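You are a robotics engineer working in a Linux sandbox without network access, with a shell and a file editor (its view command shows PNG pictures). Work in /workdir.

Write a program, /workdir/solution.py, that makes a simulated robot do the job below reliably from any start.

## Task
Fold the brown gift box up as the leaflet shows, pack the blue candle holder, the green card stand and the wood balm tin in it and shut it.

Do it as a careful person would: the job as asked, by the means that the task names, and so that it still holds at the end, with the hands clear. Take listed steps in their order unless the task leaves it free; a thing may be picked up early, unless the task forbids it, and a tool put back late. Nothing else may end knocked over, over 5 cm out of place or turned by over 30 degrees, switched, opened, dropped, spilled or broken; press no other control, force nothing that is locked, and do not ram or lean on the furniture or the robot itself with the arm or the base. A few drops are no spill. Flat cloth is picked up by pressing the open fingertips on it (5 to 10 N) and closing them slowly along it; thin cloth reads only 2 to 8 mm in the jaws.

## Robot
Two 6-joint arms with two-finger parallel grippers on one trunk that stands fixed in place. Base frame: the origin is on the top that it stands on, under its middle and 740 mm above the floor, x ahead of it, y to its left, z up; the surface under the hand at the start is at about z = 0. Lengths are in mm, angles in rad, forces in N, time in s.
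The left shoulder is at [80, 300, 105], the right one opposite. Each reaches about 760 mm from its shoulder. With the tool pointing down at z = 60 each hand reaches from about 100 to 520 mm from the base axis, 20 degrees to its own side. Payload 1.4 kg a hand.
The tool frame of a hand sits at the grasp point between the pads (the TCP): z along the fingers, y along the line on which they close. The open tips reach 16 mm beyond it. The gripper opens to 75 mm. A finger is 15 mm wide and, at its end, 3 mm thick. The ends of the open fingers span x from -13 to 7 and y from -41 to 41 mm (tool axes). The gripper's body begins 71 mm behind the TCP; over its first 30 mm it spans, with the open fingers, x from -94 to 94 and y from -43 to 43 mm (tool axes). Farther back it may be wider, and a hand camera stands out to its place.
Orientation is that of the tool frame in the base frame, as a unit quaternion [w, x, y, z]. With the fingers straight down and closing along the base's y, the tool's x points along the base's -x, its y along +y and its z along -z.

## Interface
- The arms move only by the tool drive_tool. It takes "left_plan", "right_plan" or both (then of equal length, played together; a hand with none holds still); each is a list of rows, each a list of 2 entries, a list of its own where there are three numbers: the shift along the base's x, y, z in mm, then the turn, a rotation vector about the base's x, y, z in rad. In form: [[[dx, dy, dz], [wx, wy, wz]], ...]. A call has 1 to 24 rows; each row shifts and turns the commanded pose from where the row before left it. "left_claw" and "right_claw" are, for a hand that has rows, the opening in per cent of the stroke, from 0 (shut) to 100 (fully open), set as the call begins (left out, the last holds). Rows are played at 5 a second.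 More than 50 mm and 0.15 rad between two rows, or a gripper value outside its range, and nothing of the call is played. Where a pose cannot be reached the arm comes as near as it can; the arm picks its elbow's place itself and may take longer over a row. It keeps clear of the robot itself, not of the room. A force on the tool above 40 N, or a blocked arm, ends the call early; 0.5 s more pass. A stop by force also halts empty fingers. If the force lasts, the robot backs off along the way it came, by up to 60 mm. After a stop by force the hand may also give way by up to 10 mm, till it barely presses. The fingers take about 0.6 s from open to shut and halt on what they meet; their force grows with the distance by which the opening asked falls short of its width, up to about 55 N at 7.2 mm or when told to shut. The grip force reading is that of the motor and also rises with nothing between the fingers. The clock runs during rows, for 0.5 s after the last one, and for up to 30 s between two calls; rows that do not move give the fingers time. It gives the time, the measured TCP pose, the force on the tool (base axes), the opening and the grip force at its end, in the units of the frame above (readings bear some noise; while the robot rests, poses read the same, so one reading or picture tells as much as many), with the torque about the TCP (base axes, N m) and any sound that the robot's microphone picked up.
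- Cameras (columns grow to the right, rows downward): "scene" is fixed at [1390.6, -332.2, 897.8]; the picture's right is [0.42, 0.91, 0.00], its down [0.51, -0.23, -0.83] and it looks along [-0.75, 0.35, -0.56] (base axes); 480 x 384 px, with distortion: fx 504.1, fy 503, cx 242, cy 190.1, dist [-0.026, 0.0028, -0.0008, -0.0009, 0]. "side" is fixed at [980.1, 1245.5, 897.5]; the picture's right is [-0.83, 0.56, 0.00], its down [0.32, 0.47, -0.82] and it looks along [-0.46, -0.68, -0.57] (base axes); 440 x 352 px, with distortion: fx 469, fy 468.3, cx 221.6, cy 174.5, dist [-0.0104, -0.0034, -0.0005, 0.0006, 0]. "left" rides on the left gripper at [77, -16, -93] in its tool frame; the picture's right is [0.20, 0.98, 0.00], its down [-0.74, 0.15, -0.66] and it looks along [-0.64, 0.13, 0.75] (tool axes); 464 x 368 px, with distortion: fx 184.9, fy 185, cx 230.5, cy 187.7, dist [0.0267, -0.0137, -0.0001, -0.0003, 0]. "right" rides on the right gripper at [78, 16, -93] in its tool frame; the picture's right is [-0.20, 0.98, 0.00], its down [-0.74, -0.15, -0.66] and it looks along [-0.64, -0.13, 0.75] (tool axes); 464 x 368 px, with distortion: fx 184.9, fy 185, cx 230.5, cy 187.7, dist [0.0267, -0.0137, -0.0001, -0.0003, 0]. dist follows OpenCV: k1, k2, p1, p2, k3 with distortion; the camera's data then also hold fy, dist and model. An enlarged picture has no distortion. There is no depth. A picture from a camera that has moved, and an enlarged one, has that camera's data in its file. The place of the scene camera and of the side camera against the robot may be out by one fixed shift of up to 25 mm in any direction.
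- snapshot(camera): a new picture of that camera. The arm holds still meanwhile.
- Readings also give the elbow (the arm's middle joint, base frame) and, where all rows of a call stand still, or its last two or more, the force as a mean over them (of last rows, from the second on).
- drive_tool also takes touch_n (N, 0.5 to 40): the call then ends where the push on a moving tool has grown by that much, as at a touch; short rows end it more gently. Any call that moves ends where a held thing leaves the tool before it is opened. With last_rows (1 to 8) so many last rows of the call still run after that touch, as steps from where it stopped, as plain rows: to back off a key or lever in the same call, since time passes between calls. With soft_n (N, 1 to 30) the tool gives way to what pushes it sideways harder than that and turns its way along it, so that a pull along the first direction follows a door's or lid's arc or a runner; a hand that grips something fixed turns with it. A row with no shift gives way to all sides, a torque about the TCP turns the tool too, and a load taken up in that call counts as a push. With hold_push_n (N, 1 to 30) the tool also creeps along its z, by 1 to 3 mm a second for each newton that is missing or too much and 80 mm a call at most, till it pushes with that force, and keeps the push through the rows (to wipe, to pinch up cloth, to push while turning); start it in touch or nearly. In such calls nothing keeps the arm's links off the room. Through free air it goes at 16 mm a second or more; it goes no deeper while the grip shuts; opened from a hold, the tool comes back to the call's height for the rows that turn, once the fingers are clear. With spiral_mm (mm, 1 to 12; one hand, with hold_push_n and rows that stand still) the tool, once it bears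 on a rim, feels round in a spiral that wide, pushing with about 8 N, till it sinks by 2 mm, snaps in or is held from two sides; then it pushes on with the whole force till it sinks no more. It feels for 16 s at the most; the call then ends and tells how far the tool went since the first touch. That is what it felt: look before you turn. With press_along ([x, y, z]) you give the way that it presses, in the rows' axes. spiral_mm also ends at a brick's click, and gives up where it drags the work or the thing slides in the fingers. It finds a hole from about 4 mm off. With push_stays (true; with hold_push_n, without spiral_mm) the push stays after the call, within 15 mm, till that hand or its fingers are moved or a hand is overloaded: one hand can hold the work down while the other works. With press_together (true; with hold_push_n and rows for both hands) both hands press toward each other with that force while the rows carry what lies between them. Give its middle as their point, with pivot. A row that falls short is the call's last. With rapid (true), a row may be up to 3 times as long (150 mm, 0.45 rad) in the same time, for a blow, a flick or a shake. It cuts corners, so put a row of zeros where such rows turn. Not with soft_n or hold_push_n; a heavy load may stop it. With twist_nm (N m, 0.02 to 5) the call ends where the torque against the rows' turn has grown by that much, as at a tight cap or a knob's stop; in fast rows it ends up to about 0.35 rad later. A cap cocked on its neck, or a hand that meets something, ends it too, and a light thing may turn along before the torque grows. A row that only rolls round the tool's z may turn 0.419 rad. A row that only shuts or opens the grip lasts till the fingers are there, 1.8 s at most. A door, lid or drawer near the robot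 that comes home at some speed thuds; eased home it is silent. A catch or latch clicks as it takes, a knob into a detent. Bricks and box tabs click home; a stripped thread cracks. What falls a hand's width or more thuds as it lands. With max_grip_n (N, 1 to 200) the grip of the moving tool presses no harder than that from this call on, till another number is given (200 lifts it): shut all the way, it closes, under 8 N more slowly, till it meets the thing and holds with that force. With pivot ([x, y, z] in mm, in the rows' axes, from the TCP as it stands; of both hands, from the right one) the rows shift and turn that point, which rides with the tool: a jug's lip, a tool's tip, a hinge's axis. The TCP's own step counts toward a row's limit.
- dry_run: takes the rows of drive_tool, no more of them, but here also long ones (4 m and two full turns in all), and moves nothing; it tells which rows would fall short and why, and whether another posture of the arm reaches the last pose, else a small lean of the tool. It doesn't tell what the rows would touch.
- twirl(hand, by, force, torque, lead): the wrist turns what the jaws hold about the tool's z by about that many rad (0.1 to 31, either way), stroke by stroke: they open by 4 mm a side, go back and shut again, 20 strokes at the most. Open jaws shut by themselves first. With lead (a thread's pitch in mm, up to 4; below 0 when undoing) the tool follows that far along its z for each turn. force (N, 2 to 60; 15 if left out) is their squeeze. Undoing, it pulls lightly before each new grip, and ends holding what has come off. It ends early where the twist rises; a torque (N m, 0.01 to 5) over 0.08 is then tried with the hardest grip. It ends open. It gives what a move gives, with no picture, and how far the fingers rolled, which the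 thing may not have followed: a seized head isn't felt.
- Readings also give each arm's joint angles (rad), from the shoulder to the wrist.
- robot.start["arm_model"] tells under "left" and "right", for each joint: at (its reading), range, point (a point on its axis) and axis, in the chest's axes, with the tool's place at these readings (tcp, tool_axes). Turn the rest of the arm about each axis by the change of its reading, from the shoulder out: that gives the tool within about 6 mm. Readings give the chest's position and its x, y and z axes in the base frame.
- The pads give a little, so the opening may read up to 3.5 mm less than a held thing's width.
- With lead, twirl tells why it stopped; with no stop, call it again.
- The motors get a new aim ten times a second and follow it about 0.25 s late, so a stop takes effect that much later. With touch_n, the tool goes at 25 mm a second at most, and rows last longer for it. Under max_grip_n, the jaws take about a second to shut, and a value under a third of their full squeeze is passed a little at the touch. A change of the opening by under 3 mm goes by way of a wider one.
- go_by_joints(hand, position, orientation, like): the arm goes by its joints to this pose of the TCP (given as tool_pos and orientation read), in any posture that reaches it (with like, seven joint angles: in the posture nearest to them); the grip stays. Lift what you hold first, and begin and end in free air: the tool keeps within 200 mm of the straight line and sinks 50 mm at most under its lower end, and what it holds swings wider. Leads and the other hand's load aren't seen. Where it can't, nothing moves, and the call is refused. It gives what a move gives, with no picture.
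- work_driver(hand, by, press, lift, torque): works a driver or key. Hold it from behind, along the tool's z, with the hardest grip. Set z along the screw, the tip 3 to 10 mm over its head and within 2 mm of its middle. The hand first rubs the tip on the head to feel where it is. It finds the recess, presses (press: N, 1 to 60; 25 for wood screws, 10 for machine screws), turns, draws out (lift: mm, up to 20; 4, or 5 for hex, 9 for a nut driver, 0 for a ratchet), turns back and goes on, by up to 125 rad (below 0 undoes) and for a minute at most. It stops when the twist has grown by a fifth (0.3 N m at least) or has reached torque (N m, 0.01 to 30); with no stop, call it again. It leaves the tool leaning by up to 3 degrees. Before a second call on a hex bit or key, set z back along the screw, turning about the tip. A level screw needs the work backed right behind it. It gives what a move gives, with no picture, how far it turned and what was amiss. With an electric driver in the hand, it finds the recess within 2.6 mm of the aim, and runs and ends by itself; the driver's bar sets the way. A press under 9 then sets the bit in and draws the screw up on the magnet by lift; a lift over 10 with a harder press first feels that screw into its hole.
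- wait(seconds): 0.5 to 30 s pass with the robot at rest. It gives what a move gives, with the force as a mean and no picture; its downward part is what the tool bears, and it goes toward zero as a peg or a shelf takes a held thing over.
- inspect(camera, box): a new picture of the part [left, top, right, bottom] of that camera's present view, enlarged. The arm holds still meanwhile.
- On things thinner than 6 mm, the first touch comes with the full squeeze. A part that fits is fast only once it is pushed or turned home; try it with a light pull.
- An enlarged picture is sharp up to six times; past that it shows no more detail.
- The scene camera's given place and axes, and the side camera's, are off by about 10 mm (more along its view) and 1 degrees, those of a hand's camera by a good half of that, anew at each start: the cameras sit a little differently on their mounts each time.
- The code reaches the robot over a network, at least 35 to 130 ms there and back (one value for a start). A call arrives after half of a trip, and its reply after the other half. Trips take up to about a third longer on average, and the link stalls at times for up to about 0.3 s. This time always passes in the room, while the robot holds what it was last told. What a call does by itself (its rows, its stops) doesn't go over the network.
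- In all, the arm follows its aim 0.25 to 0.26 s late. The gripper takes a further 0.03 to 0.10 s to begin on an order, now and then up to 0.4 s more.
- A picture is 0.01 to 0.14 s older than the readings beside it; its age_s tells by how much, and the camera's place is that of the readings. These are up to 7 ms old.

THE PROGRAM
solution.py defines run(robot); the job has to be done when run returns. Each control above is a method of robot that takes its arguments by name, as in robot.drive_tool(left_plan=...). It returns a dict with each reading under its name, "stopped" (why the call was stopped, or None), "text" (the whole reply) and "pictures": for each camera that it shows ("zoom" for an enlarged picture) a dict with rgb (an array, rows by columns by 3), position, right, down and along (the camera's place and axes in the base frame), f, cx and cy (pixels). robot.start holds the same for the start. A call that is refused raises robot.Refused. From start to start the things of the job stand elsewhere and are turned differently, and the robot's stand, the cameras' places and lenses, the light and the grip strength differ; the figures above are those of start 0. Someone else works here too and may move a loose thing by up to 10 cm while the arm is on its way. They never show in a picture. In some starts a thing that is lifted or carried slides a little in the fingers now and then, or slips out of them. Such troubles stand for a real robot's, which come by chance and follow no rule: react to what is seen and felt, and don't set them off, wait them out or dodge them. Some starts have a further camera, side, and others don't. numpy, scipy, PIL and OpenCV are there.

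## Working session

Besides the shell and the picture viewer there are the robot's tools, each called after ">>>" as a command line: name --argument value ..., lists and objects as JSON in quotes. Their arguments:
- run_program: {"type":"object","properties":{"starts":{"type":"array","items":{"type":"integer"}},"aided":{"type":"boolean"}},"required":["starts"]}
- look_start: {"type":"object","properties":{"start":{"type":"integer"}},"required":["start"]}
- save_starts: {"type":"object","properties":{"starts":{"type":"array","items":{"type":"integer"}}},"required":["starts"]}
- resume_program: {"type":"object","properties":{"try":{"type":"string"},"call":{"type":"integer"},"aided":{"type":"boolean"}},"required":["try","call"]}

Start 0 reads:
t: 0.0
left_tool_pos: [396.9, 297.4, 132.5]
left_orientation: [-0.002, -0.003, 1.0, -0.003]
left_contact_force: [0.1, 0.5, -0.1]
left_wrist_torque: [-0.02, 0.01, 0.0]
left_opening: 75.2
left_gripper_force: 0.1
left_joint angles: [0.003, 0.435, 0.0, 1.264, 1.447, 1.566, 0.009]
left_elbow: [192.4, 299.6, 343.0]
right_tool_pos: [398.6, -297.4, 131.1]
right_orientation: [0.002, 0.002, 1.0, 0.003]
right_contact_force: [-1.3, -0.3, 0.1]
right_wrist_torque: [0.0, 0.01, 0.01]
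right_opening: 74.9
right_gripper_force: 0.1
right_joint angles: [0.005, 0.435, 0.0, 1.269, 1.435, 1.566, 0.009]
right_elbow: [191.8, -297.8, 346.8]
chest position: [-0.0, 0.0, 105.1]
chest axes: [[1.0, 0.0, 0.0], [0.0, 1.0, 0.0], [0.0, 0.0, 1.0]]
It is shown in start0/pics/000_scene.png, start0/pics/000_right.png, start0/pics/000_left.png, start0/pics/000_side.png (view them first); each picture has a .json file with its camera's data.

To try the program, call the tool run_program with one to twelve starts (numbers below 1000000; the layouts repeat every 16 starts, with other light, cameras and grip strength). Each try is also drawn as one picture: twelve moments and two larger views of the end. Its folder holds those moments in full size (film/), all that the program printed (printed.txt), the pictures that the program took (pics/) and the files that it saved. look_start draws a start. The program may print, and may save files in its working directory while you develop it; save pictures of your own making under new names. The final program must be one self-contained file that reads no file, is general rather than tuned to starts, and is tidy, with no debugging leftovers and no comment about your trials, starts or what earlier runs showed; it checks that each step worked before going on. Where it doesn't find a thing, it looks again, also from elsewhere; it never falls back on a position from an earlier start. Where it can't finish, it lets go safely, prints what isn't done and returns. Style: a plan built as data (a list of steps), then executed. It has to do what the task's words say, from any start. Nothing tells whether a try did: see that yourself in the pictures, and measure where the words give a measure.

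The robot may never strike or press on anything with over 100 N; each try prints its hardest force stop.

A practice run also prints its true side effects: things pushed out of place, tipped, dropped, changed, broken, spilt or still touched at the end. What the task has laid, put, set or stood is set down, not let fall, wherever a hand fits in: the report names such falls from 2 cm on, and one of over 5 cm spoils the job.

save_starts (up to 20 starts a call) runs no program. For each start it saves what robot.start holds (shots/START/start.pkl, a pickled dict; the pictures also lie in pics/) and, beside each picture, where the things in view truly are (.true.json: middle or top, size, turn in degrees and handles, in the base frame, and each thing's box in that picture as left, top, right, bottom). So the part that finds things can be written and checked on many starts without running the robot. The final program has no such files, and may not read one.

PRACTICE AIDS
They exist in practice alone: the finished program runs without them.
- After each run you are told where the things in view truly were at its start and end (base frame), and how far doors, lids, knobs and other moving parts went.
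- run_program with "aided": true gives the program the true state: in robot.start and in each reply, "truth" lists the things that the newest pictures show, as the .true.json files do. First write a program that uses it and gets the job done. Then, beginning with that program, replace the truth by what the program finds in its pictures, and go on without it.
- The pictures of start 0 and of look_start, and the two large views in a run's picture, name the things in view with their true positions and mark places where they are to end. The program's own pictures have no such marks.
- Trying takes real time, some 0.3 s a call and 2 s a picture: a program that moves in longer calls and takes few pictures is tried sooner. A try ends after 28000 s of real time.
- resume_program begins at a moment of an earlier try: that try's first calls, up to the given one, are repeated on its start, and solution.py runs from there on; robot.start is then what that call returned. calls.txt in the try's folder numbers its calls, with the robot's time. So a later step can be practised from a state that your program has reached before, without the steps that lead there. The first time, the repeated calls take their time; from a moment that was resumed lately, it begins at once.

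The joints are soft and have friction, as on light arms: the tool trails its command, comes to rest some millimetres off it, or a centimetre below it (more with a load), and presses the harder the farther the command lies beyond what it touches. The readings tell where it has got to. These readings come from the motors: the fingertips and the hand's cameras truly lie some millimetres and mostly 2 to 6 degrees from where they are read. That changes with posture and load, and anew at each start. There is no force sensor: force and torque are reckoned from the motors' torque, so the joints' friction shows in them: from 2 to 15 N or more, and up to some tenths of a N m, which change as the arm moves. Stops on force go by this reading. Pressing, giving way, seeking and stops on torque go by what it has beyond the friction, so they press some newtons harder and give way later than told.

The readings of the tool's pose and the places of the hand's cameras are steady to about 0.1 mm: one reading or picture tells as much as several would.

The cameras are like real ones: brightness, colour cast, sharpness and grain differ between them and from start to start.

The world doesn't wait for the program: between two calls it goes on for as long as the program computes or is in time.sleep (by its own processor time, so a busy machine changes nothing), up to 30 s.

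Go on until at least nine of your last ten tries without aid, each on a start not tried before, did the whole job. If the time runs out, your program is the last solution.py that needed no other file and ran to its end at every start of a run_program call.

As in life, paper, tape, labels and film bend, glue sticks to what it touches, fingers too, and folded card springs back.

```bash
cd /workdir; ls -laR . | head -60; cat start0/pics/*.json; nproc; free -g; python3 --version
```

```text
.:
total 16
drwxr-xr-x  4 agent agent 4096 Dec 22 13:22 .
drwxr-xr-x 22 root  root  4096 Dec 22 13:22 ..
drwxr-xr-x  2 agent agent 4096 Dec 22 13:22 pics
drwxr-xr-x  3 agent agent 4096 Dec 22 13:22 start0

./pics:
total 8
drwxr-xr-x 2 agent agent 4096 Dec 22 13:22 .
drwxr-xr-x 4 agent agent 4096 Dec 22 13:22 ..

./start0:
total 12
drwxr-xr-x 3 agent agent 4096 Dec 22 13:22 .
drwxr-xr-x 4 agent agent 4096 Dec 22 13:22 ..
drwxr-xr-x 2 agent agent 4096 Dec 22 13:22 pics

./start0/pics:
total 936
drwxr-xr-x 2 agent agent   4096 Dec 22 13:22 .
drwxr-xr-x 3 agent agent   4096 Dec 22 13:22 ..
-rw-r--r-- 1 agent agent    275 Jan  1  1970 000_left.json
-rw-r--r-- 1 agent agent 210003 Jan  1  1970 000_left.png
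-rw-r--r-- 1 agent agent    276 Jan  1  1970 000_right.json
-rw-r--r-- 1 agent agent 214233 Jan  1  1970 000_right.png
-rw-r--r-- 1 agent agent    273 Jan  1  1970 000_scene.json
-rw-r--r-- 1 agent agent 277552 Jan  1  1970 000_scene.png
-rw-r--r-- 1 agent agent    276 Jan  1  1970 000_side.json
-rw-r--r-- 1 agent agent 224903 Jan  1  1970 000_side.png
{"position": [319.2, 281.1, 226.5], "right": [-0.2084, 0.9781, -0.0049], "down": [0.7409, 0.161, 0.6521], "along": [0.6386, 0.1323, -0.7581], "f": 184.9, "cx": 230.5, "cy": 187.7, "fy": 185.0, "dist": [0.0267, -0.0137, -0.0001, -0.0003, 0], "model": "radial", "age_s": 0.036}{"position": [321.2, -282.1, 224.2], "right": [0.2067, 0.9784, 0.004], "down": [0.7361, -0.1582, 0.6583], "along": [0.6446, -0.1332, -0.7528], "f": 184.9, "cx": 230.5, "cy": 187.7, "fy": 185.0, "dist": [0.0267, -0.0137, -0.0001, -0.0003, 0], "model": "radial", "age_s": 0.037}{"position": [1390.6, -332.2, 897.8], "right": [0.4198, 0.9076, 0.0], "down": [0.5062, -0.2341, -0.83], "along": [-0.7533, 0.3484, -0.5577], "f": 504.1, "cx": 242.0, "cy": 190.1, "fy": 503.0, "dist": [-0.026, 0.0028, -0.0008, -0.0009, 0], "model": "radial", "age_s": 0.109}{"position": [980.1, 1245.5, 897.5], "right": [-0.8297, 0.5583, 0.0], "down": [0.3166, 0.4705, -0.8236], "along": [-0.4598, -0.6833, -0.5671], "f": 469.0, "cx": 221.6, "cy": 174.5, "fy": 468.3, "dist": [-0.0104, -0.0034, -0.0005, 0.0006, 0], "model": "radial", "age_s": 0.103}2
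               total        used        free      shared  buff/cache   available
Mem:               3           0           3           0           0           3
Swap:              0           0           0
Python 3.13.15
```

View /workdir/start0/pics/000_scene.png

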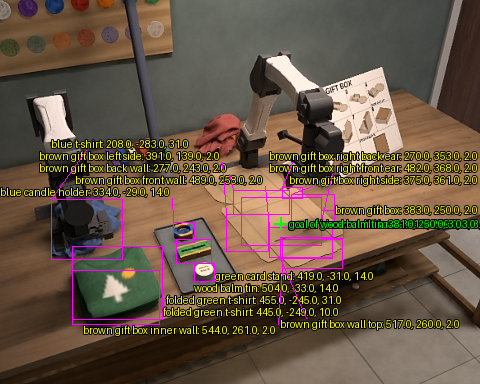

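View /workdir/start0/pics/000_right.png

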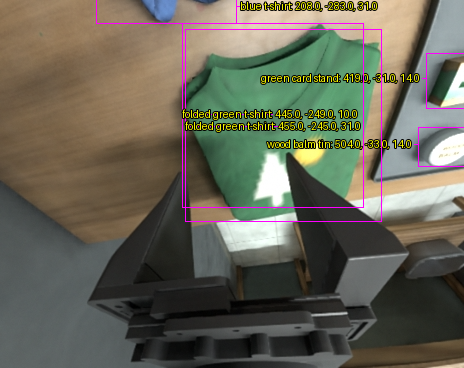

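View /workdir/start0/pics/000_left.png

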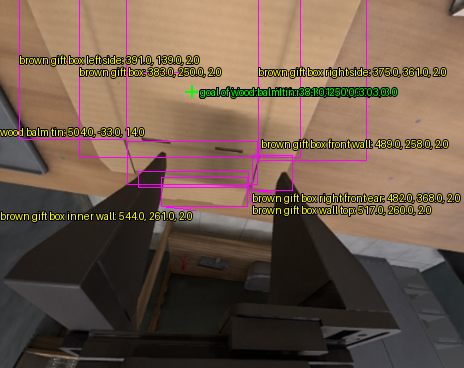

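View /workdir/start0/pics/000_side.png

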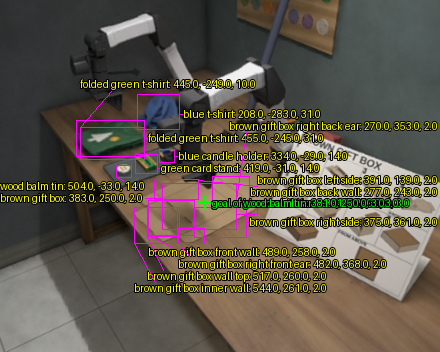

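>>> save_starts --starts '[0,1,2,3,4,5,6,7,8,9,10,11,12,13,14,15,16,17,18,19]'

```text
shots/0: start.pkl, pics/000_scene.true.json, pics/000_right.true.json, pics/000_left.true.json, pics/000_side.true.json
shots/1: start.pkl, pics/000_scene.true.json, pics/000_right.true.json, pics/000_left.true.json, pics/000_side.true.json
shots/2: start.pkl, pics/000_scene.true.json, pics/000_right.true.json, pics/000_left.true.json, pics/000_side.true.json
shots/3: start.pkl, pics/000_scene.true.json, pics/000_right.true.json, pics/000_left.true.json, pics/000_side.true.json
shots/4: start.pkl, pics/000_scene.true.json, pics/000_right.true.json, pics/000_left.true.json, pics/000_side.true.json
shots/5: start.pkl, pics/000_scene.true.json, pics/000_right.true.json, pics/000_left.true.json, pics/000_side.true.json
shots/6: start.pkl, pics/000_scene.true.json, pics/000_right.true.json, pics/000_left.true.json, pics/000_side.true.json
shots/7: start.pkl, pics/000_scene.true.json, pics/000_right.true.json, pics/000_left.true.json, pics/000_side.true.json
shots/8: start.pkl, pics/000_scene.true.json, pics/000_right.true.json, pics/000_left.true.json, pics/000_side.true.json
shots/9: start.pkl, pics/000_scene.true.json, pics/000_right.true.json, pics/000_left.true.json, pics/000_side.true.json
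shots/10: start.pkl, pics/000_scene.true.json, pics/000_right.true.json, pics/000_left.true.json, pics/000_side.true.json
shots/11: start.pkl, pics/000_scene.true.json, pics/000_right.true.json, pics/000_left.true.json, pics/000_side.true.json
shots/12: start.pkl, pics/000_scene.true.json, pics/000_right.true.json, pics/000_left.true.json, pics/000_side.true.json
shots/13: start.pkl, pics/000_scene.true.json, pics/000_right.true.json, pics/000_left.true.json, pics/000_side.true.json
shots/14: start.pkl, pics/000_scene.true.json, pics/000_right.true.json, pics/000_left.true.json, pics/000_side.true.json
shots/15: start.pkl, pics/000_scene.true.json, pics/000_right.true.json, pics/000_left.true.json, pics/000_side.true.json
shots/16: start.pkl, pics/000_scene.true.json, pics/000_right.true.json, pics/000_left.true.json, pics/000_side.true.json
shots/17: start.pkl, pics/000_scene.true.json, pics/000_right.true.json, pics/000_left.true.json, pics/000_side.true.json
shots/18: start.pkl, pics/000_scene.true.json, pics/000_right.true.json, pics/000_left.true.json, pics/000_side.true.json
shots/19: start.pkl, pics/000_scene.true.json, pics/000_right.true.json, pics/000_left.true.json, pics/000_side.true.json
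```

```bash
cd /workdir; ls shots/0 shots/0/pics; cat shots/0/pics/000_scene.true.json; echo; python3 -c "
import pickle
d=pickle.load(open('shots/0/start.pkl','rb'))
for k,v in d.items():
    if k=='pictures':
        for c,p in v.items(): print(c,{a:(b if a!='rgb' else b.shape) for a,b in p.items()})
    else: print(k,v)
"; pip list 2>/dev/null
```

```text
shots/0:
pics
start.pkl

shots/0/pics:
000_left.json
000_left.png
000_left.true.json
000_right.json
000_right.png
000_right.true.json
000_scene.json
000_scene.png
000_scene.true.json
000_side.json
000_side.png
000_side.true.json
{"time_s": 0.0, "things": [{"name": "brown gift box", "centre": [383.0, 250.0, 2.0], "size": [173.0, 163.0, 3.0], "yaw": 94.0, "tilt": 0, "foot_top_z": [0.0, 3.0], "box": [241, 197, 321, 245]}, {"name": "blue candle holder", "centre": [334.0, -29.0, 14.0], "size": [62.0, 54.0, 20.0], "yaw": 89.0, "tilt": 0, "foot_top_z": [4.0, 24.0], "box": [173, 222, 194, 242]}, {"name": "brown gift box inside", "top": [381.0, 250.0, 3.0], "size": [146.0, 126.0], "yaw": 94.0}, {"name": "green card stand", "centre": [419.0, -31.0, 14.0], "size": [85.0, 42.0, 19.0], "yaw": 89.0, "tilt": 0, "foot_top_z": [4.0, 23.0], "box": [176, 239, 211, 263]}, {"name": "wood balm tin", "centre": [504.0, -33.0, 14.0], "size": [49.0, 49.0, 19.0], "yaw": 89.0, "tilt": 0, "foot_top_z": [4.0, 23.0], "box": [194, 263, 214, 281]}, {"name": "folded green t-shirt", "centre": [455.0, -245.0, 31.0], "size": [189.0, 229.0, 21.0], "yaw": 91.0, "tilt": 0, "foot_top_z": [21.0, 42.0], "box": [72, 246, 162, 319]}, {"name": "folded green t-shirt", "centre": [445.0, -249.0, 10.0], "size": [189.0, 229.0, 21.0], "yaw": 89.0, "tilt": 0, "foot_top_z": [-2.0, 22.0], "box": [72, 270, 159, 324]}, {"name": "brown gift box right side", "centre": [375.0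, 361.0, 2.0], "moves": "turns", "axis": [1.0, 0.07, 0.0], "pivot": [377.0, 336.0, 2.0], "now": 0.0, "shut_open": [90.0, 0.0], "box": [291, 194, 334, 226]}, {"name": "brown gift box front wall", "centre": [489.0, 258.0, 2.0], "moves": "turns", "axis": [0.07, -1.0, 0.0], "pivot": [464.0, 256.0, 2.0], "now": -0.0, "shut_open": [90.0, 0.0], "box": [269, 227, 332, 257]}, {"name": "brown gift box right front ear", "centre": [482.0, 368.0, 2.0], "handles": [[505.0, 366.0, 2.0]], "moves": "turns", "axis": [0.07, -1.0, 0.0], "pivot": [453.0, 367.0, 2.0], "now": -0.0, "shut_open": [90.0, 0.0], "box": [321, 221, 343, 238]}, {"name": "brown gift box wall top", "centre": [517.0, 260.0, 2.0], "moves": "turns", "axis": [0.07, -1.0, 0.0], "pivot": [513.0, 259.0, 2.0], "now": -0.0, "shut_open": [90.0, 0.0], "box": [280, 237, 332, 258]}, {"name": "brown gift box back wall", "centre": [277.0, 243.0, 2.0], "moves": "turns", "axis": [-0.07, 1.0, 0.0], "pivot": [302.0, 244.0, 2.0], "now": -0.0, "shut_open": [90.0, 0.0], "box": [233, 190, 289, 214]}, {"name": "brown gift box right back ear", "centre": [270.0, 353.0, 2.0], "handles": [[249.0, 348.0, 2.0]], "moves": "turns", "axis": [-0.07, 1.0, 0.0], "pivot": [297.0, 356.0, 2.0], "now": 0.0, "shut_open": [90.0, 0.0], "box": [282, 187, 302, 198]}, {"name": "brown gift box inner wall", "centre": [544.0, 261.0, 2.0], "handles": [[560.0, 263.0, 2.0]], "moves": "turns", "axis": [0.07, -1.0, 0.0], "pivot": [520.0, 260.0, 2.0], "now": 0.0, "shut_open": [90.0, 0.0], "box": [282, 239, 342, 268]}, {"name": "brown gift box left side", "centre": [391.0, 139.0, 2.0], "moves": "turns", "axis": [-1.0, -0.07, 0.0], "pivot": [389.0, 164.0, 2.0], "now": 0.0, "shut_open": [90.0, 0.0], "box": [226, 214, 268, 251]}, {"name": "blue t-shirt", "centre": [208.0, -283.0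, 31.0], "corners": [[308.0, -333.0, 4.0], [157.0, -164.0, 10.0], [108.0, -237.0, 2.0], [278.0, -379.0, 7.0]], "top_z": 109.0, "own_corners": [[285.0, -276.0, 1.0], [213.0, -286.0, 1.0], [157.0, -182.0, 1.0], [262.0, -358.0, 1.0]], "lies_open": 0.2, "neck": [123.0, -259.0, 5.0], "box": [51, 199, 122, 259]}]}
stopped None
text t: 0.0
left_tool_pos: [396.9, 297.4, 132.5]
left_orientation: [-0.002, -0.003, 1.0, -0.003]
left_contact_force: [0.1, 0.5, -0.1]
left_wrist_torque: [-0.02, 0.01, 0.0]
left_opening: 75.2
left_gripper_force: 0.1
left_joint angles: [0.003, 0.435, 0.0, 1.264, 1.447, 1.566, 0.009]
left_elbow: [192.4, 299.6, 343.0]
right_tool_pos: [398.6, -297.4, 131.1]
right_orientation: [0.002, 0.002, 1.0, 0.003]
right_contact_force: [-1.3, -0.3, 0.1]
right_wrist_torque: [0.0, 0.01, 0.01]
right_opening: 74.9
right_gripper_force: 0.1
right_joint angles: [0.005, 0.435, 0.0, 1.269, 1.435, 1.566, 0.009]
right_elbow: [191.8, -297.8, 346.8]
chest position: [-0.0, 0.0, 105.1]
chest axes: [[1.0, 0.0, 0.0], [0.0, 1.0, 0.0], [0.0, 0.0, 1.0]]
t 0.0
left_tool_pos [396.9, 297.4, 132.5]
left_orientation [-0.002, -0.003, 1.0, -0.003]
left_contact_force [0.1, 0.5, -0.1]
left_wrist_torque [-0.02, 0.01, 0.0]
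left_opening 75.2
left_gripper_force 0.1
left_joint angles [0.003, 0.435, 0.0, 1.264, 1.447, 1.566, 0.009]
left_elbow [192.4, 299.6, 343.0]
right_tool_pos [398.6, -297.4, 131.1]
right_orientation [0.002, 0.002, 1.0, 0.003]
right_contact_force [-1.3, -0.3, 0.1]
right_wrist_torque [0.0, 0.01, 0.01]
right_opening 74.9
right_gripper_force 0.1
right_joint angles [0.005, 0.435, 0.0, 1.269, 1.435, 1.566, 0.009]
right_elbow [191.8, -297.8, 346.8]
chest position [-0.0, 0.0, 105.1]
chest axes [[1.0, 0.0, 0.0], [0.0, 1.0, 0.0], [0.0, 0.0, 1.0]]
scene {'position': array([1390.6, -332.2,  897.8]), 'right': array([0.4198, 0.9076, 0.    ]), 'down': array([ 0.5062, -0.2341, -0.83  ]), 'along': array([-0.7533,  0.3484, -0.5577]), 'f': 504.1, 'cx': 242.0, 'cy': 190.1, 'fy': 503.0, 'dist': array([-0.026 ,  0.0028, -0.0008, -0.0009,  0.    ]), 'model': 'radial', 'age_s': 0.109, 'rgb': (384, 480, 3)}
right {'position': array([ 321.2, -282.1,  224.2]), 'right': array([0.2067, 0.9784, 0.004 ]), 'down': array([ 0.7361, -0.1582,  0.6583]), 'along': array([ 0.6446, -0.1332, -0.7528]), 'f': 184.9, 'cx': 230.5, 'cy': 187.7, 'fy': 185.0, 'dist': array([ 0.0267, -0.0137, -0.0001, -0.0003,  0.    ]), 'model': 'radial', 'age_s': 0.037, 'rgb': (368, 464, 3)}
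left {'position': array([319.2, 281.1, 226.5]), 'right': array([-0.2084,  0.9781, -0.0049]), 'down': array([0.7409, 0.161 , 0.6521]), 'along': array([ 0.6386,  0.1323, -0.7581]), 'f': 184.9, 'cx': 230.5, 'cy': 187.7, 'fy': 185.0, 'dist': array([ 0.0267, -0.0137, -0.0001, -0.0003,  0.    ]), 'model': 'radial', 'age_s': 0.036, 'rgb': (368, 464, 3)}
side {'position': array([ 980.1, 1245.5,  897.5]), 'right': array([-0.8297,  0.5583,  0.    ]), 'down': array([ 0.3166,  0.4705, -0.8236]), 'along': array([-0.4598, -0.6833, -0.5671]), 'f': 469.0, 'cx': 221.6, 'cy': 174.5, 'fy': 468.3, 'dist': array([-0.0104, -0.0034, -0.0005,  0.0006,  0.    ]), 'model': 'radial', 'age_s': 0.103, 'rgb': (352, 440, 3)}
arm_model {'left': {'at': [0.00401, 0.43459, 0.0, 1.26379, 1.44723, 1.56556, 0.00942], 'range': [[-2.58309, 3.01942], [-1.53589, 2.05949], [0.0, 0.0], [0.03491, 3.05433], [-1.53589, 1.53589], [0.03491, 3.10669], [-2.05949, 2.05949]], 'point': [[60.0, 300.0, -40.9], [80.0, 299.9, 0.0], [80.0, 299.9, 0.0], [191.2, 299.5, 239.5], [441.8, 298.5, 267.8], [481.0, 298.3, 193.6], [441.4, 298.3, 158.5]], 'axis': [[0.0, 0.0, -1.0], [0.004, 1.0, 0.0], [0.0, 0.0, 0.0], [0.004, 1.0, 0.0], [0.004, 1.0, 0.0], [1.0, -0.004, -0.0042], [0.0042, 0.0053, 1.0]], 'slides': [False, False, False, False, False, False, False], 'tcp': [396.8, 297.4, 27.7], 'tool_axes': [[-1.0, -0.0054, 0.0042], [-0.0054, 1.0, -0.0052], [-0.0042, -0.0053, -1.0]]}, 'right': {'at': [0.00436, 0.43424, 0.0, 1.26955, 1.43449, 1.56643, 0.00838], 'range': [[-2.58309, 3.01942], [-1.53589, 2.05949], [0.0, 0.0], [0.03491, 3.05433], [-1.53589, 1.53589], [0.03491, 3.10669], [-2.05949, 2.05949]], 'point': [[60.0, -300.0, -40.9], [80.0, -299.9, 0.0], [80.0, -299.9, 0.0], [191.1, -299.4, 239.5], [441.8, -298.3, 266.6], [481.6, -298.2, 192.7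], [442.2, -298.2, 157.3]], 'axis': [[0.0, 0.0, 1.0], [-0.0044, 1.0, 0.0], [0.0, 0.0, 0.0], [-0.0044, 1.0, 0.0], [-0.0044, 1.0, 0.0], [-1.0, -0.0044, -0.0034], [0.0034, 0.0044, -1.0]], 'slides': [False, False, False, False, False, False, False], 'tcp': [398.7, -297.4, 26.1], 'tool_axes': [[-1.0, 0.004, -0.0034], [0.004, 1.0, 0.0044], [0.0034, 0.0044, -1.0]]}}
```

```bash
cd /workdir; cat > show_truth.py <<'E'
import json,glob,sys
for s in range(20):
    th={}
    for f in glob.glob(f'shots/{s}/pics/*.true.json'):
        for t in json.load(open(f))['things']: th[t['name']]=t
    print('---',s, sorted(x.split('_')[-1] for x in glob.glob(f'shots/{s}/pics/*.png')))
    for n,t in th.items():
        if 'moves' in t: continue
        print('  ',n,t.get('centre',t.get('top')),t.get('size'),t.get('yaw'))
    print('   parts:',[n.split('box ')[-1] for n,t in th.items() if 'moves' in t])
E
python3 show_truth.py; python3 -c "
from PIL import Image
import pickle
ims=[Image.fromarray(pickle.load(open(f'shots/{s}/start.pkl','rb'))['pictures']['scene']['rgb']) for s in range(16)]
print([i.size for i in ims])
for k in range(2):
  W=Image.new('RGB',(480*4,384*2))
  for i in range(8): W.paste(ims[k*8+i],((i%4)*480,(i//4)*384))
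  W.save(f'pics/m{k}.png')
"; python3 -c "import mujoco" ; python3 -c "import matplotlib"; python3 -c "import cv2,scipy;print(cv2.__version__,scipy.__version__)"
```

```text
--- 0 ['left.png', 'right.png', 'scene.png', 'side.png']
   brown gift box [383.0, 250.0, 2.0] [173.0, 163.0, 3.0] 94.0
   blue candle holder [334.0, -29.0, 14.0] [62.0, 54.0, 20.0] 89.0
   brown gift box inside [381.0, 250.0, 3.0] [146.0, 126.0] 94.0
   green card stand [419.0, -31.0, 14.0] [85.0, 42.0, 19.0] 89.0
   wood balm tin [504.0, -33.0, 14.0] [49.0, 49.0, 19.0] 89.0
   folded green t-shirt [445.0, -249.0, 10.0] [189.0, 229.0, 21.0] 89.0
   blue t-shirt [208.0, -283.0, 31.0] None None
   parts: ['right side', 'front wall', 'right front ear', 'wall top', 'back wall', 'right back ear', 'inner wall', 'left side']
--- 1 ['left.png', 'right.png', 'scene.png', 'side.png']
   brown gift box [344.0, 231.0, 2.0] [173.0, 163.0, 3.0] 86.0
   blue candle holder [379.0, -5.0, 14.0] [62.0, 54.0, 20.0] -91.0
   brown gift box inside [342.0, 231.0, 3.0] [146.0, 126.0] 86.0
   green card stand [294.0, -4.0, 14.0] [85.0, 42.0, 19.0] -91.0
   wood balm tin [209.0, -3.0, 14.0] [49.0, 49.0, 19.0] -91.0
   folded green t-shirt [445.0, -249.0, 10.0] [189.0, 229.0, 21.0] 89.0
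   blue t-shirt [208.0, -283.0, 31.0] None None
   parts: ['right side', 'right front ear', 'front wall', 'wall top', 'inner wall', 'right back ear', 'back wall', 'left side']
--- 2 ['left.png', 'right.png', 'scene.png', 'side.png']
   brown gift box [465.0, 265.0, 2.0] [173.0, 163.0, 3.0] 89.0
   blue candle holder [344.0, -30.0, 14.0] [62.0, 54.0, 20.0] -102.0
   brown gift box inside [463.0, 265.0, 3.0] [146.0, 126.0] 89.0
   green card stand [261.0, -12.0, 14.0] [85.0, 42.0, 19.0] -102.0
   wood balm tin [178.0, 6.0, 14.0] [49.0, 49.0, 19.0] -102.0
   folded green t-shirt [445.0, -249.0, 10.0] [189.0, 229.0, 21.0] 89.0
   blue t-shirt [208.0, -283.0, 31.0] None None
   parts: ['back wall', 'right back ear', 'right side', 'lid', 'left back ear', 'left side', 'right lid wing', 'front wall']
--- 3 ['left.png', 'right.png', 'scene.png', 'side.png']
   brown gift box [282.0, 260.0, 2.0] [173.0, 163.0, 3.0] 96.0
   blue candle holder [315.0, -10.0, 14.0] [62.0, 54.0, 20.0] 86.0
   brown gift box inside [280.0, 260.0, 3.0] [146.0, 126.0] 96.0
   green card stand [399.0, -16.0, 14.0] [85.0, 42.0, 19.0] 86.0
   wood balm tin [484.0, -22.0, 14.0] [49.0, 49.0, 19.0] 86.0
   folded green t-shirt [445.0, -249.0, 10.0] [189.0, 229.0, 21.0] 89.0
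   blue t-shirt [208.0, -283.0, 31.0] None None
   parts: ['front wall', 'wall top', 'inner wall', 'right front ear', 'left front ear', 'right side', 'left side', 'back wall']
--- 4 ['left.png', 'right.png', 'scene.png', 'side.png']
   brown gift box [364.0, 279.0, 2.0] [173.0, 163.0, 3.0] 102.0
   blue candle holder [362.0, -19.0, 14.0] [62.0, 54.0, 20.0] -93.0
   brown gift box inside [362.0, 279.0, 3.0] [146.0, 126.0] 102.0
   green card stand [277.0, -14.0, 14.0] [85.0, 42.0, 19.0] -93.0
   wood balm tin [192.0, -10.0, 14.0] [49.0, 49.0, 19.0] -93.0
   folded green t-shirt [445.0, -249.0, 10.0] [189.0, 229.0, 21.0] 89.0
   blue t-shirt [208.0, -283.0, 31.0] None None
   parts: ['front wall', 'wall top', 'right side', 'right front ear', 'inner wall', 'left side', 'left front ear', 'back wall']
--- 5 ['left.png', 'right.png', 'scene.png', 'side.png']
   brown gift box [338.0, 247.0, 2.0] [173.0, 163.0, 3.0] 113.0
   blue candle holder [324.0, -17.0, 14.0] [62.0, 54.0, 20.0] 84.0
   brown gift box inside [336.0, 246.0, 3.0] [146.0, 126.0] 113.0
   green card stand [409.0, -26.0, 14.0] [85.0, 42.0, 19.0] 84.0
   wood balm tin [494.0, -34.0, 14.0] [49.0, 49.0, 19.0] 84.0
   folded green t-shirt [445.0, -249.0, 10.0] [189.0, 229.0, 21.0] 89.0
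   blue t-shirt [208.0, -283.0, 31.0] None None
   parts: ['front wall', 'wall top', 'inner wall', 'right front ear', 'right side', 'left front ear', 'left side', 'back wall']
--- 6 ['left.png', 'right.png', 'scene.png', 'side.png']
   brown gift box [295.0, 245.0, 2.0] [173.0, 163.0, 3.0] 108.0
   blue candle holder [310.0, -42.0, 14.0] [62.0, 54.0, 20.0] 92.0
   brown gift box inside [294.0, 245.0, 3.0] [146.0, 126.0] 108.0
   green card stand [395.0, -38.0, 14.0] [85.0, 42.0, 19.0] 92.0
   wood balm tin [480.0, -35.0, 14.0] [49.0, 49.0, 19.0] 92.0
   folded green t-shirt [445.0, -249.0, 10.0] [189.0, 229.0, 21.0] 89.0
   blue t-shirt [208.0, -283.0, 31.0] None None
   parts: ['front wall', 'wall top', 'inner wall', 'right front ear', 'left front ear', 'right side', 'left side', 'back wall']
--- 7 ['left.png', 'right.png', 'scene.png', 'side.png']
   brown gift box [322.0, 235.0, 2.0] [173.0, 163.0, 3.0] 97.0
   blue candle holder [290.0, -27.0, 14.0] [62.0, 54.0, 20.0] 91.0
   brown gift box inside [320.0, 234.0, 3.0] [146.0, 126.0] 97.0
   green card stand [375.0, -25.0, 14.0] [85.0, 42.0, 19.0] 91.0
   wood balm tin [460.0, -24.0, 14.0] [49.0, 49.0, 19.0] 91.0
   folded green t-shirt [445.0, -249.0, 10.0] [189.0, 229.0, 21.0] 89.0
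   blue t-shirt [208.0, -283.0, 31.0] None None
   parts: ['front wall', 'right front ear', 'wall top', 'inner wall', 'right side', 'left front ear', 'left side', 'back wall']
--- 8 ['left.png', 'right.png', 'scene.png', 'side.png']
   brown gift box [462.0, 274.0, 2.0] [173.0, 163.0, 3.0] 111.0
   blue candle holder [200.0, 2.0, 14.0] [62.0, 54.0, 20.0] 77.0
   brown gift box inside [461.0, 273.0, 3.0] [146.0, 126.0] 111.0
   green card stand [283.0, -18.0, 14.0] [85.0, 42.0, 19.0] 77.0
   wood balm tin [366.0, -38.0, 14.0] [49.0, 49.0, 19.0] 77.0
   folded green t-shirt [445.0, -249.0, 10.0] [189.0, 229.0, 21.0] 89.0
   parts: ['back wall', 'right side', 'right back ear', 'front wall', 'lid', 'left side', 'left back ear', 'right lid wing', 'right front ear']
--- 9 ['left.png', 'right.png', 'scene.png', 'side.png']
   brown gift box [350.0, 282.0, 2.0] [173.0, 163.0, 3.0] 101.0
   blue candle holder [333.0, -25.0, 14.0] [62.0, 54.0, 20.0] 96.0
   brown gift box inside [349.0, 282.0, 3.0] [146.0, 126.0] 101.0
   green card stand [417.0, -16.0, 14.0] [85.0, 42.0, 19.0] 96.0
   wood balm tin [502.0, -8.0, 14.0] [49.0, 49.0, 19.0] 96.0
   folded green t-shirt [445.0, -249.0, 10.0] [189.0, 229.0, 21.0] 89.0
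   blue t-shirt [208.0, -283.0, 31.0] None None
   parts: ['front wall', 'wall top', 'inner wall', 'right side', 'right front ear', 'left side', 'left front ear', 'back wall']
--- 10 ['left.png', 'right.png', 'scene.png', 'side.png']
   brown gift box [354.0, 273.0, 2.0] [173.0, 163.0, 3.0] 94.0
   blue candle holder [254.0, -18.0, 14.0] [62.0, 54.0, 20.0] 83.0
   brown gift box inside [352.0, 273.0, 3.0] [146.0, 126.0] 94.0
   green card stand [338.0, -29.0, 14.0] [85.0, 42.0, 19.0] 83.0
   wood balm tin [422.0, -40.0, 14.0] [49.0, 49.0, 19.0] 83.0
   folded green t-shirt [445.0, -249.0, 10.0] [189.0, 229.0, 21.0] 89.0
   parts: ['front wall', 'wall top', 'right side', 'right front ear', 'inner wall', 'left side', 'left front ear', 'back wall', 'right back ear']
--- 11 ['left.png', 'right.png', 'scene.png', 'side.png']
   brown gift box [450.0, 256.0, 2.0] [173.0, 163.0, 3.0] 110.0
   blue candle holder [275.0, -37.0, 14.0] [62.0, 54.0, 20.0] 97.0
   brown gift box inside [449.0, 255.0, 3.0] [146.0, 126.0] 110.0
   green card stand [360.0, -27.0, 14.0] [85.0, 42.0, 19.0] 97.0
   wood balm tin [444.0, -16.0, 14.0] [49.0, 49.0, 19.0] 97.0
   folded green t-shirt [445.0, -249.0, 10.0] [189.0, 229.0, 21.0] 89.0
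   blue t-shirt [208.0, -283.0, 31.0] None None
   parts: ['right side', 'right back ear', 'back wall', 'front wall', 'right front ear', 'left side', 'wall top', 'right lid wing']
--- 12 ['left.png', 'right.png', 'scene.png', 'side.png']
   brown gift box [295.0, 246.0, 2.0] [173.0, 163.0, 3.0] 110.0
   blue candle holder [317.0, -15.0, 14.0] [62.0, 54.0, 20.0] 85.0
   brown gift box inside [293.0, 246.0, 3.0] [146.0, 126.0] 110.0
   green card stand [401.0, -22.0, 14.0] [85.0, 42.0, 19.0] 85.0
   wood balm tin [486.0, -29.0, 14.0] [49.0, 49.0, 19.0] 85.0
   folded green t-shirt [445.0, -249.0, 10.0] [189.0, 229.0, 21.0] 89.0
   blue t-shirt [208.0, -283.0, 31.0] None None
   parts: ['front wall', 'wall top', 'inner wall', 'right front ear', 'left front ear', 'right side', 'left side', 'back wall']
--- 13 ['left.png', 'right.png', 'scene.png', 'side.png']
   brown gift box [448.0, 233.0, 2.0] [173.0, 163.0, 3.0] 83.0
   blue candle holder [328.0, -23.0, 14.0] [62.0, 54.0, 20.0] 86.0
   brown gift box inside [446.0, 233.0, 3.0] [146.0, 126.0] 83.0
   green card stand [413.0, -29.0, 14.0] [85.0, 42.0, 19.0] 86.0
   wood balm tin [498.0, -34.0, 14.0] [49.0, 49.0, 19.0] 86.0
   folded green t-shirt [445.0, -249.0, 10.0] [189.0, 229.0, 21.0] 89.0
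   parts: ['right back ear', 'back wall', 'right side', 'right lid wing', 'lid', 'right front ear', 'front wall', 'left back ear', 'left side']
--- 14 ['left.png', 'right.png', 'scene.png', 'side.png']
   brown gift box [356.0, 238.0, 2.0] [173.0, 163.0, 3.0] 83.0
   blue candle holder [323.0, -16.0, 14.0] [62.0, 54.0, 20.0] 85.0
   brown gift box inside [354.0, 239.0, 3.0] [146.0, 126.0] 83.0
   green card stand [408.0, -23.0, 14.0] [85.0, 42.0, 19.0] 85.0
   wood balm tin [493.0, -29.0, 14.0] [49.0, 49.0, 19.0] 85.0
   folded green t-shirt [445.0, -249.0, 10.0] [189.0, 229.0, 21.0] 89.0
   blue t-shirt [208.0, -283.0, 31.0] None None
   parts: ['right side', 'right front ear', 'front wall', 'wall top', 'inner wall', 'right back ear', 'back wall', 'left side']
--- 15 ['left.png', 'right.png', 'scene.png', 'side.png']
   brown gift box [369.0, 266.0, 2.0] [173.0, 163.0, 3.0] 115.0
   blue candle holder [273.0, -15.0, 14.0] [62.0, 54.0, 20.0] 88.0
   brown gift box inside [367.0, 266.0, 3.0] [146.0, 126.0] 115.0
   green card stand [358.0, -17.0, 14.0] [85.0, 42.0, 19.0] 88.0
   wood balm tin [443.0, -19.0, 14.0] [49.0, 49.0, 19.0] 88.0
   folded green t-shirt [445.0, -249.0, 10.0] [189.0, 229.0, 21.0] 89.0
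   blue t-shirt [208.0, -283.0, 31.0] None None
   parts: ['front wall', 'wall top', 'right side', 'right front ear', 'inner wall', 'left side', 'left front ear', 'back wall']
--- 16 ['left.png', 'right.png', 'scene.png', 'side.png']
   brown gift box [383.0, 250.0, 2.0] [173.0, 163.0, 3.0] 94.0
   blue candle holder [334.0, -29.0, 14.0] [62.0, 54.0, 20.0] 89.0
   brown gift box inside [381.0, 250.0, 3.0] [146.0, 126.0] 94.0
   green card stand [419.0, -31.0, 14.0] [85.0, 42.0, 19.0] 89.0
   wood balm tin [504.0, -33.0, 14.0] [49.0, 49.0, 19.0] 89.0
   folded green t-shirt [445.0, -249.0, 10.0] [189.0, 229.0, 21.0] 89.0
   blue t-shirt [208.0, -283.0, 31.0] None None
   parts: ['right side', 'front wall', 'right front ear', 'wall top', 'back wall', 'right back ear', 'inner wall', 'left side']
--- 17 ['left.png', 'right.png', 'scene.png', 'side.png']
   brown gift box [344.0, 231.0, 2.0] [173.0, 163.0, 3.0] 86.0
   blue candle holder [379.0, -5.0, 14.0] [62.0, 54.0, 20.0] -91.0
   brown gift box inside [342.0, 231.0, 3.0] [146.0, 126.0] 86.0
   green card stand [294.0, -4.0, 14.0] [85.0, 42.0, 19.0] -91.0
   wood balm tin [209.0, -3.0, 14.0] [49.0, 49.0, 19.0] -91.0
   folded green t-shirt [445.0, -249.0, 10.0] [189.0, 229.0, 21.0] 89.0
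   blue t-shirt [208.0, -283.0, 31.0] None None
   parts: ['right side', 'right front ear', 'front wall', 'wall top', 'inner wall', 'right back ear', 'back wall', 'left side']
--- 18 ['left.png', 'right.png', 'scene.png', 'side.png']
   brown gift box [465.0, 265.0, 2.0] [173.0, 163.0, 3.0] 89.0
   blue candle holder [344.0, -30.0, 14.0] [62.0, 54.0, 20.0] -102.0
   brown gift box inside [463.0, 265.0, 3.0] [146.0, 126.0] 89.0
   green card stand [261.0, -12.0, 14.0] [85.0, 42.0, 19.0] -102.0
   wood balm tin [178.0, 6.0, 14.0] [49.0, 49.0, 19.0] -102.0
   folded green t-shirt [445.0, -249.0, 10.0] [189.0, 229.0, 21.0] 89.0
   blue t-shirt [208.0, -283.0, 31.0] None None
   parts: ['back wall', 'right back ear', 'right side', 'lid', 'left back ear', 'left side', 'right lid wing', 'front wall']
--- 19 ['left.png', 'right.png', 'scene.png', 'side.png']
   brown gift box [282.0, 260.0, 2.0] [173.0, 163.0, 3.0] 96.0
   blue candle holder [315.0, -10.0, 14.0] [62.0, 54.0, 20.0] 86.0
   brown gift box inside [280.0, 260.0, 3.0] [146.0, 126.0] 96.0
   green card stand [399.0, -16.0, 14.0] [85.0, 42.0, 19.0] 86.0
   wood balm tin [484.0, -22.0, 14.0] [49.0, 49.0, 19.0] 86.0
   folded green t-shirt [445.0, -249.0, 10.0] [189.0, 229.0, 21.0] 89.0
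   blue t-shirt [208.0, -283.0, 31.0] None None
   parts: ['front wall', 'wall top', 'inner wall', 'right front ear', 'left front ear', 'right side', 'left side', 'back wall']
[(480, 384), (480, 384), (480, 384), (480, 384), (480, 384), (480, 384), (480, 384), (480, 384), (480, 384), (480, 384), (480, 384), (480, 384), (480, 384), (480, 384), (480, 384), (480, 384)]
4.12.0 1.16.1Traceback (most recent call last):
  File "<string>", line 1, in <module>
    import matplotlib
ModuleNotFoundError: No module named 'matplotlib'
```

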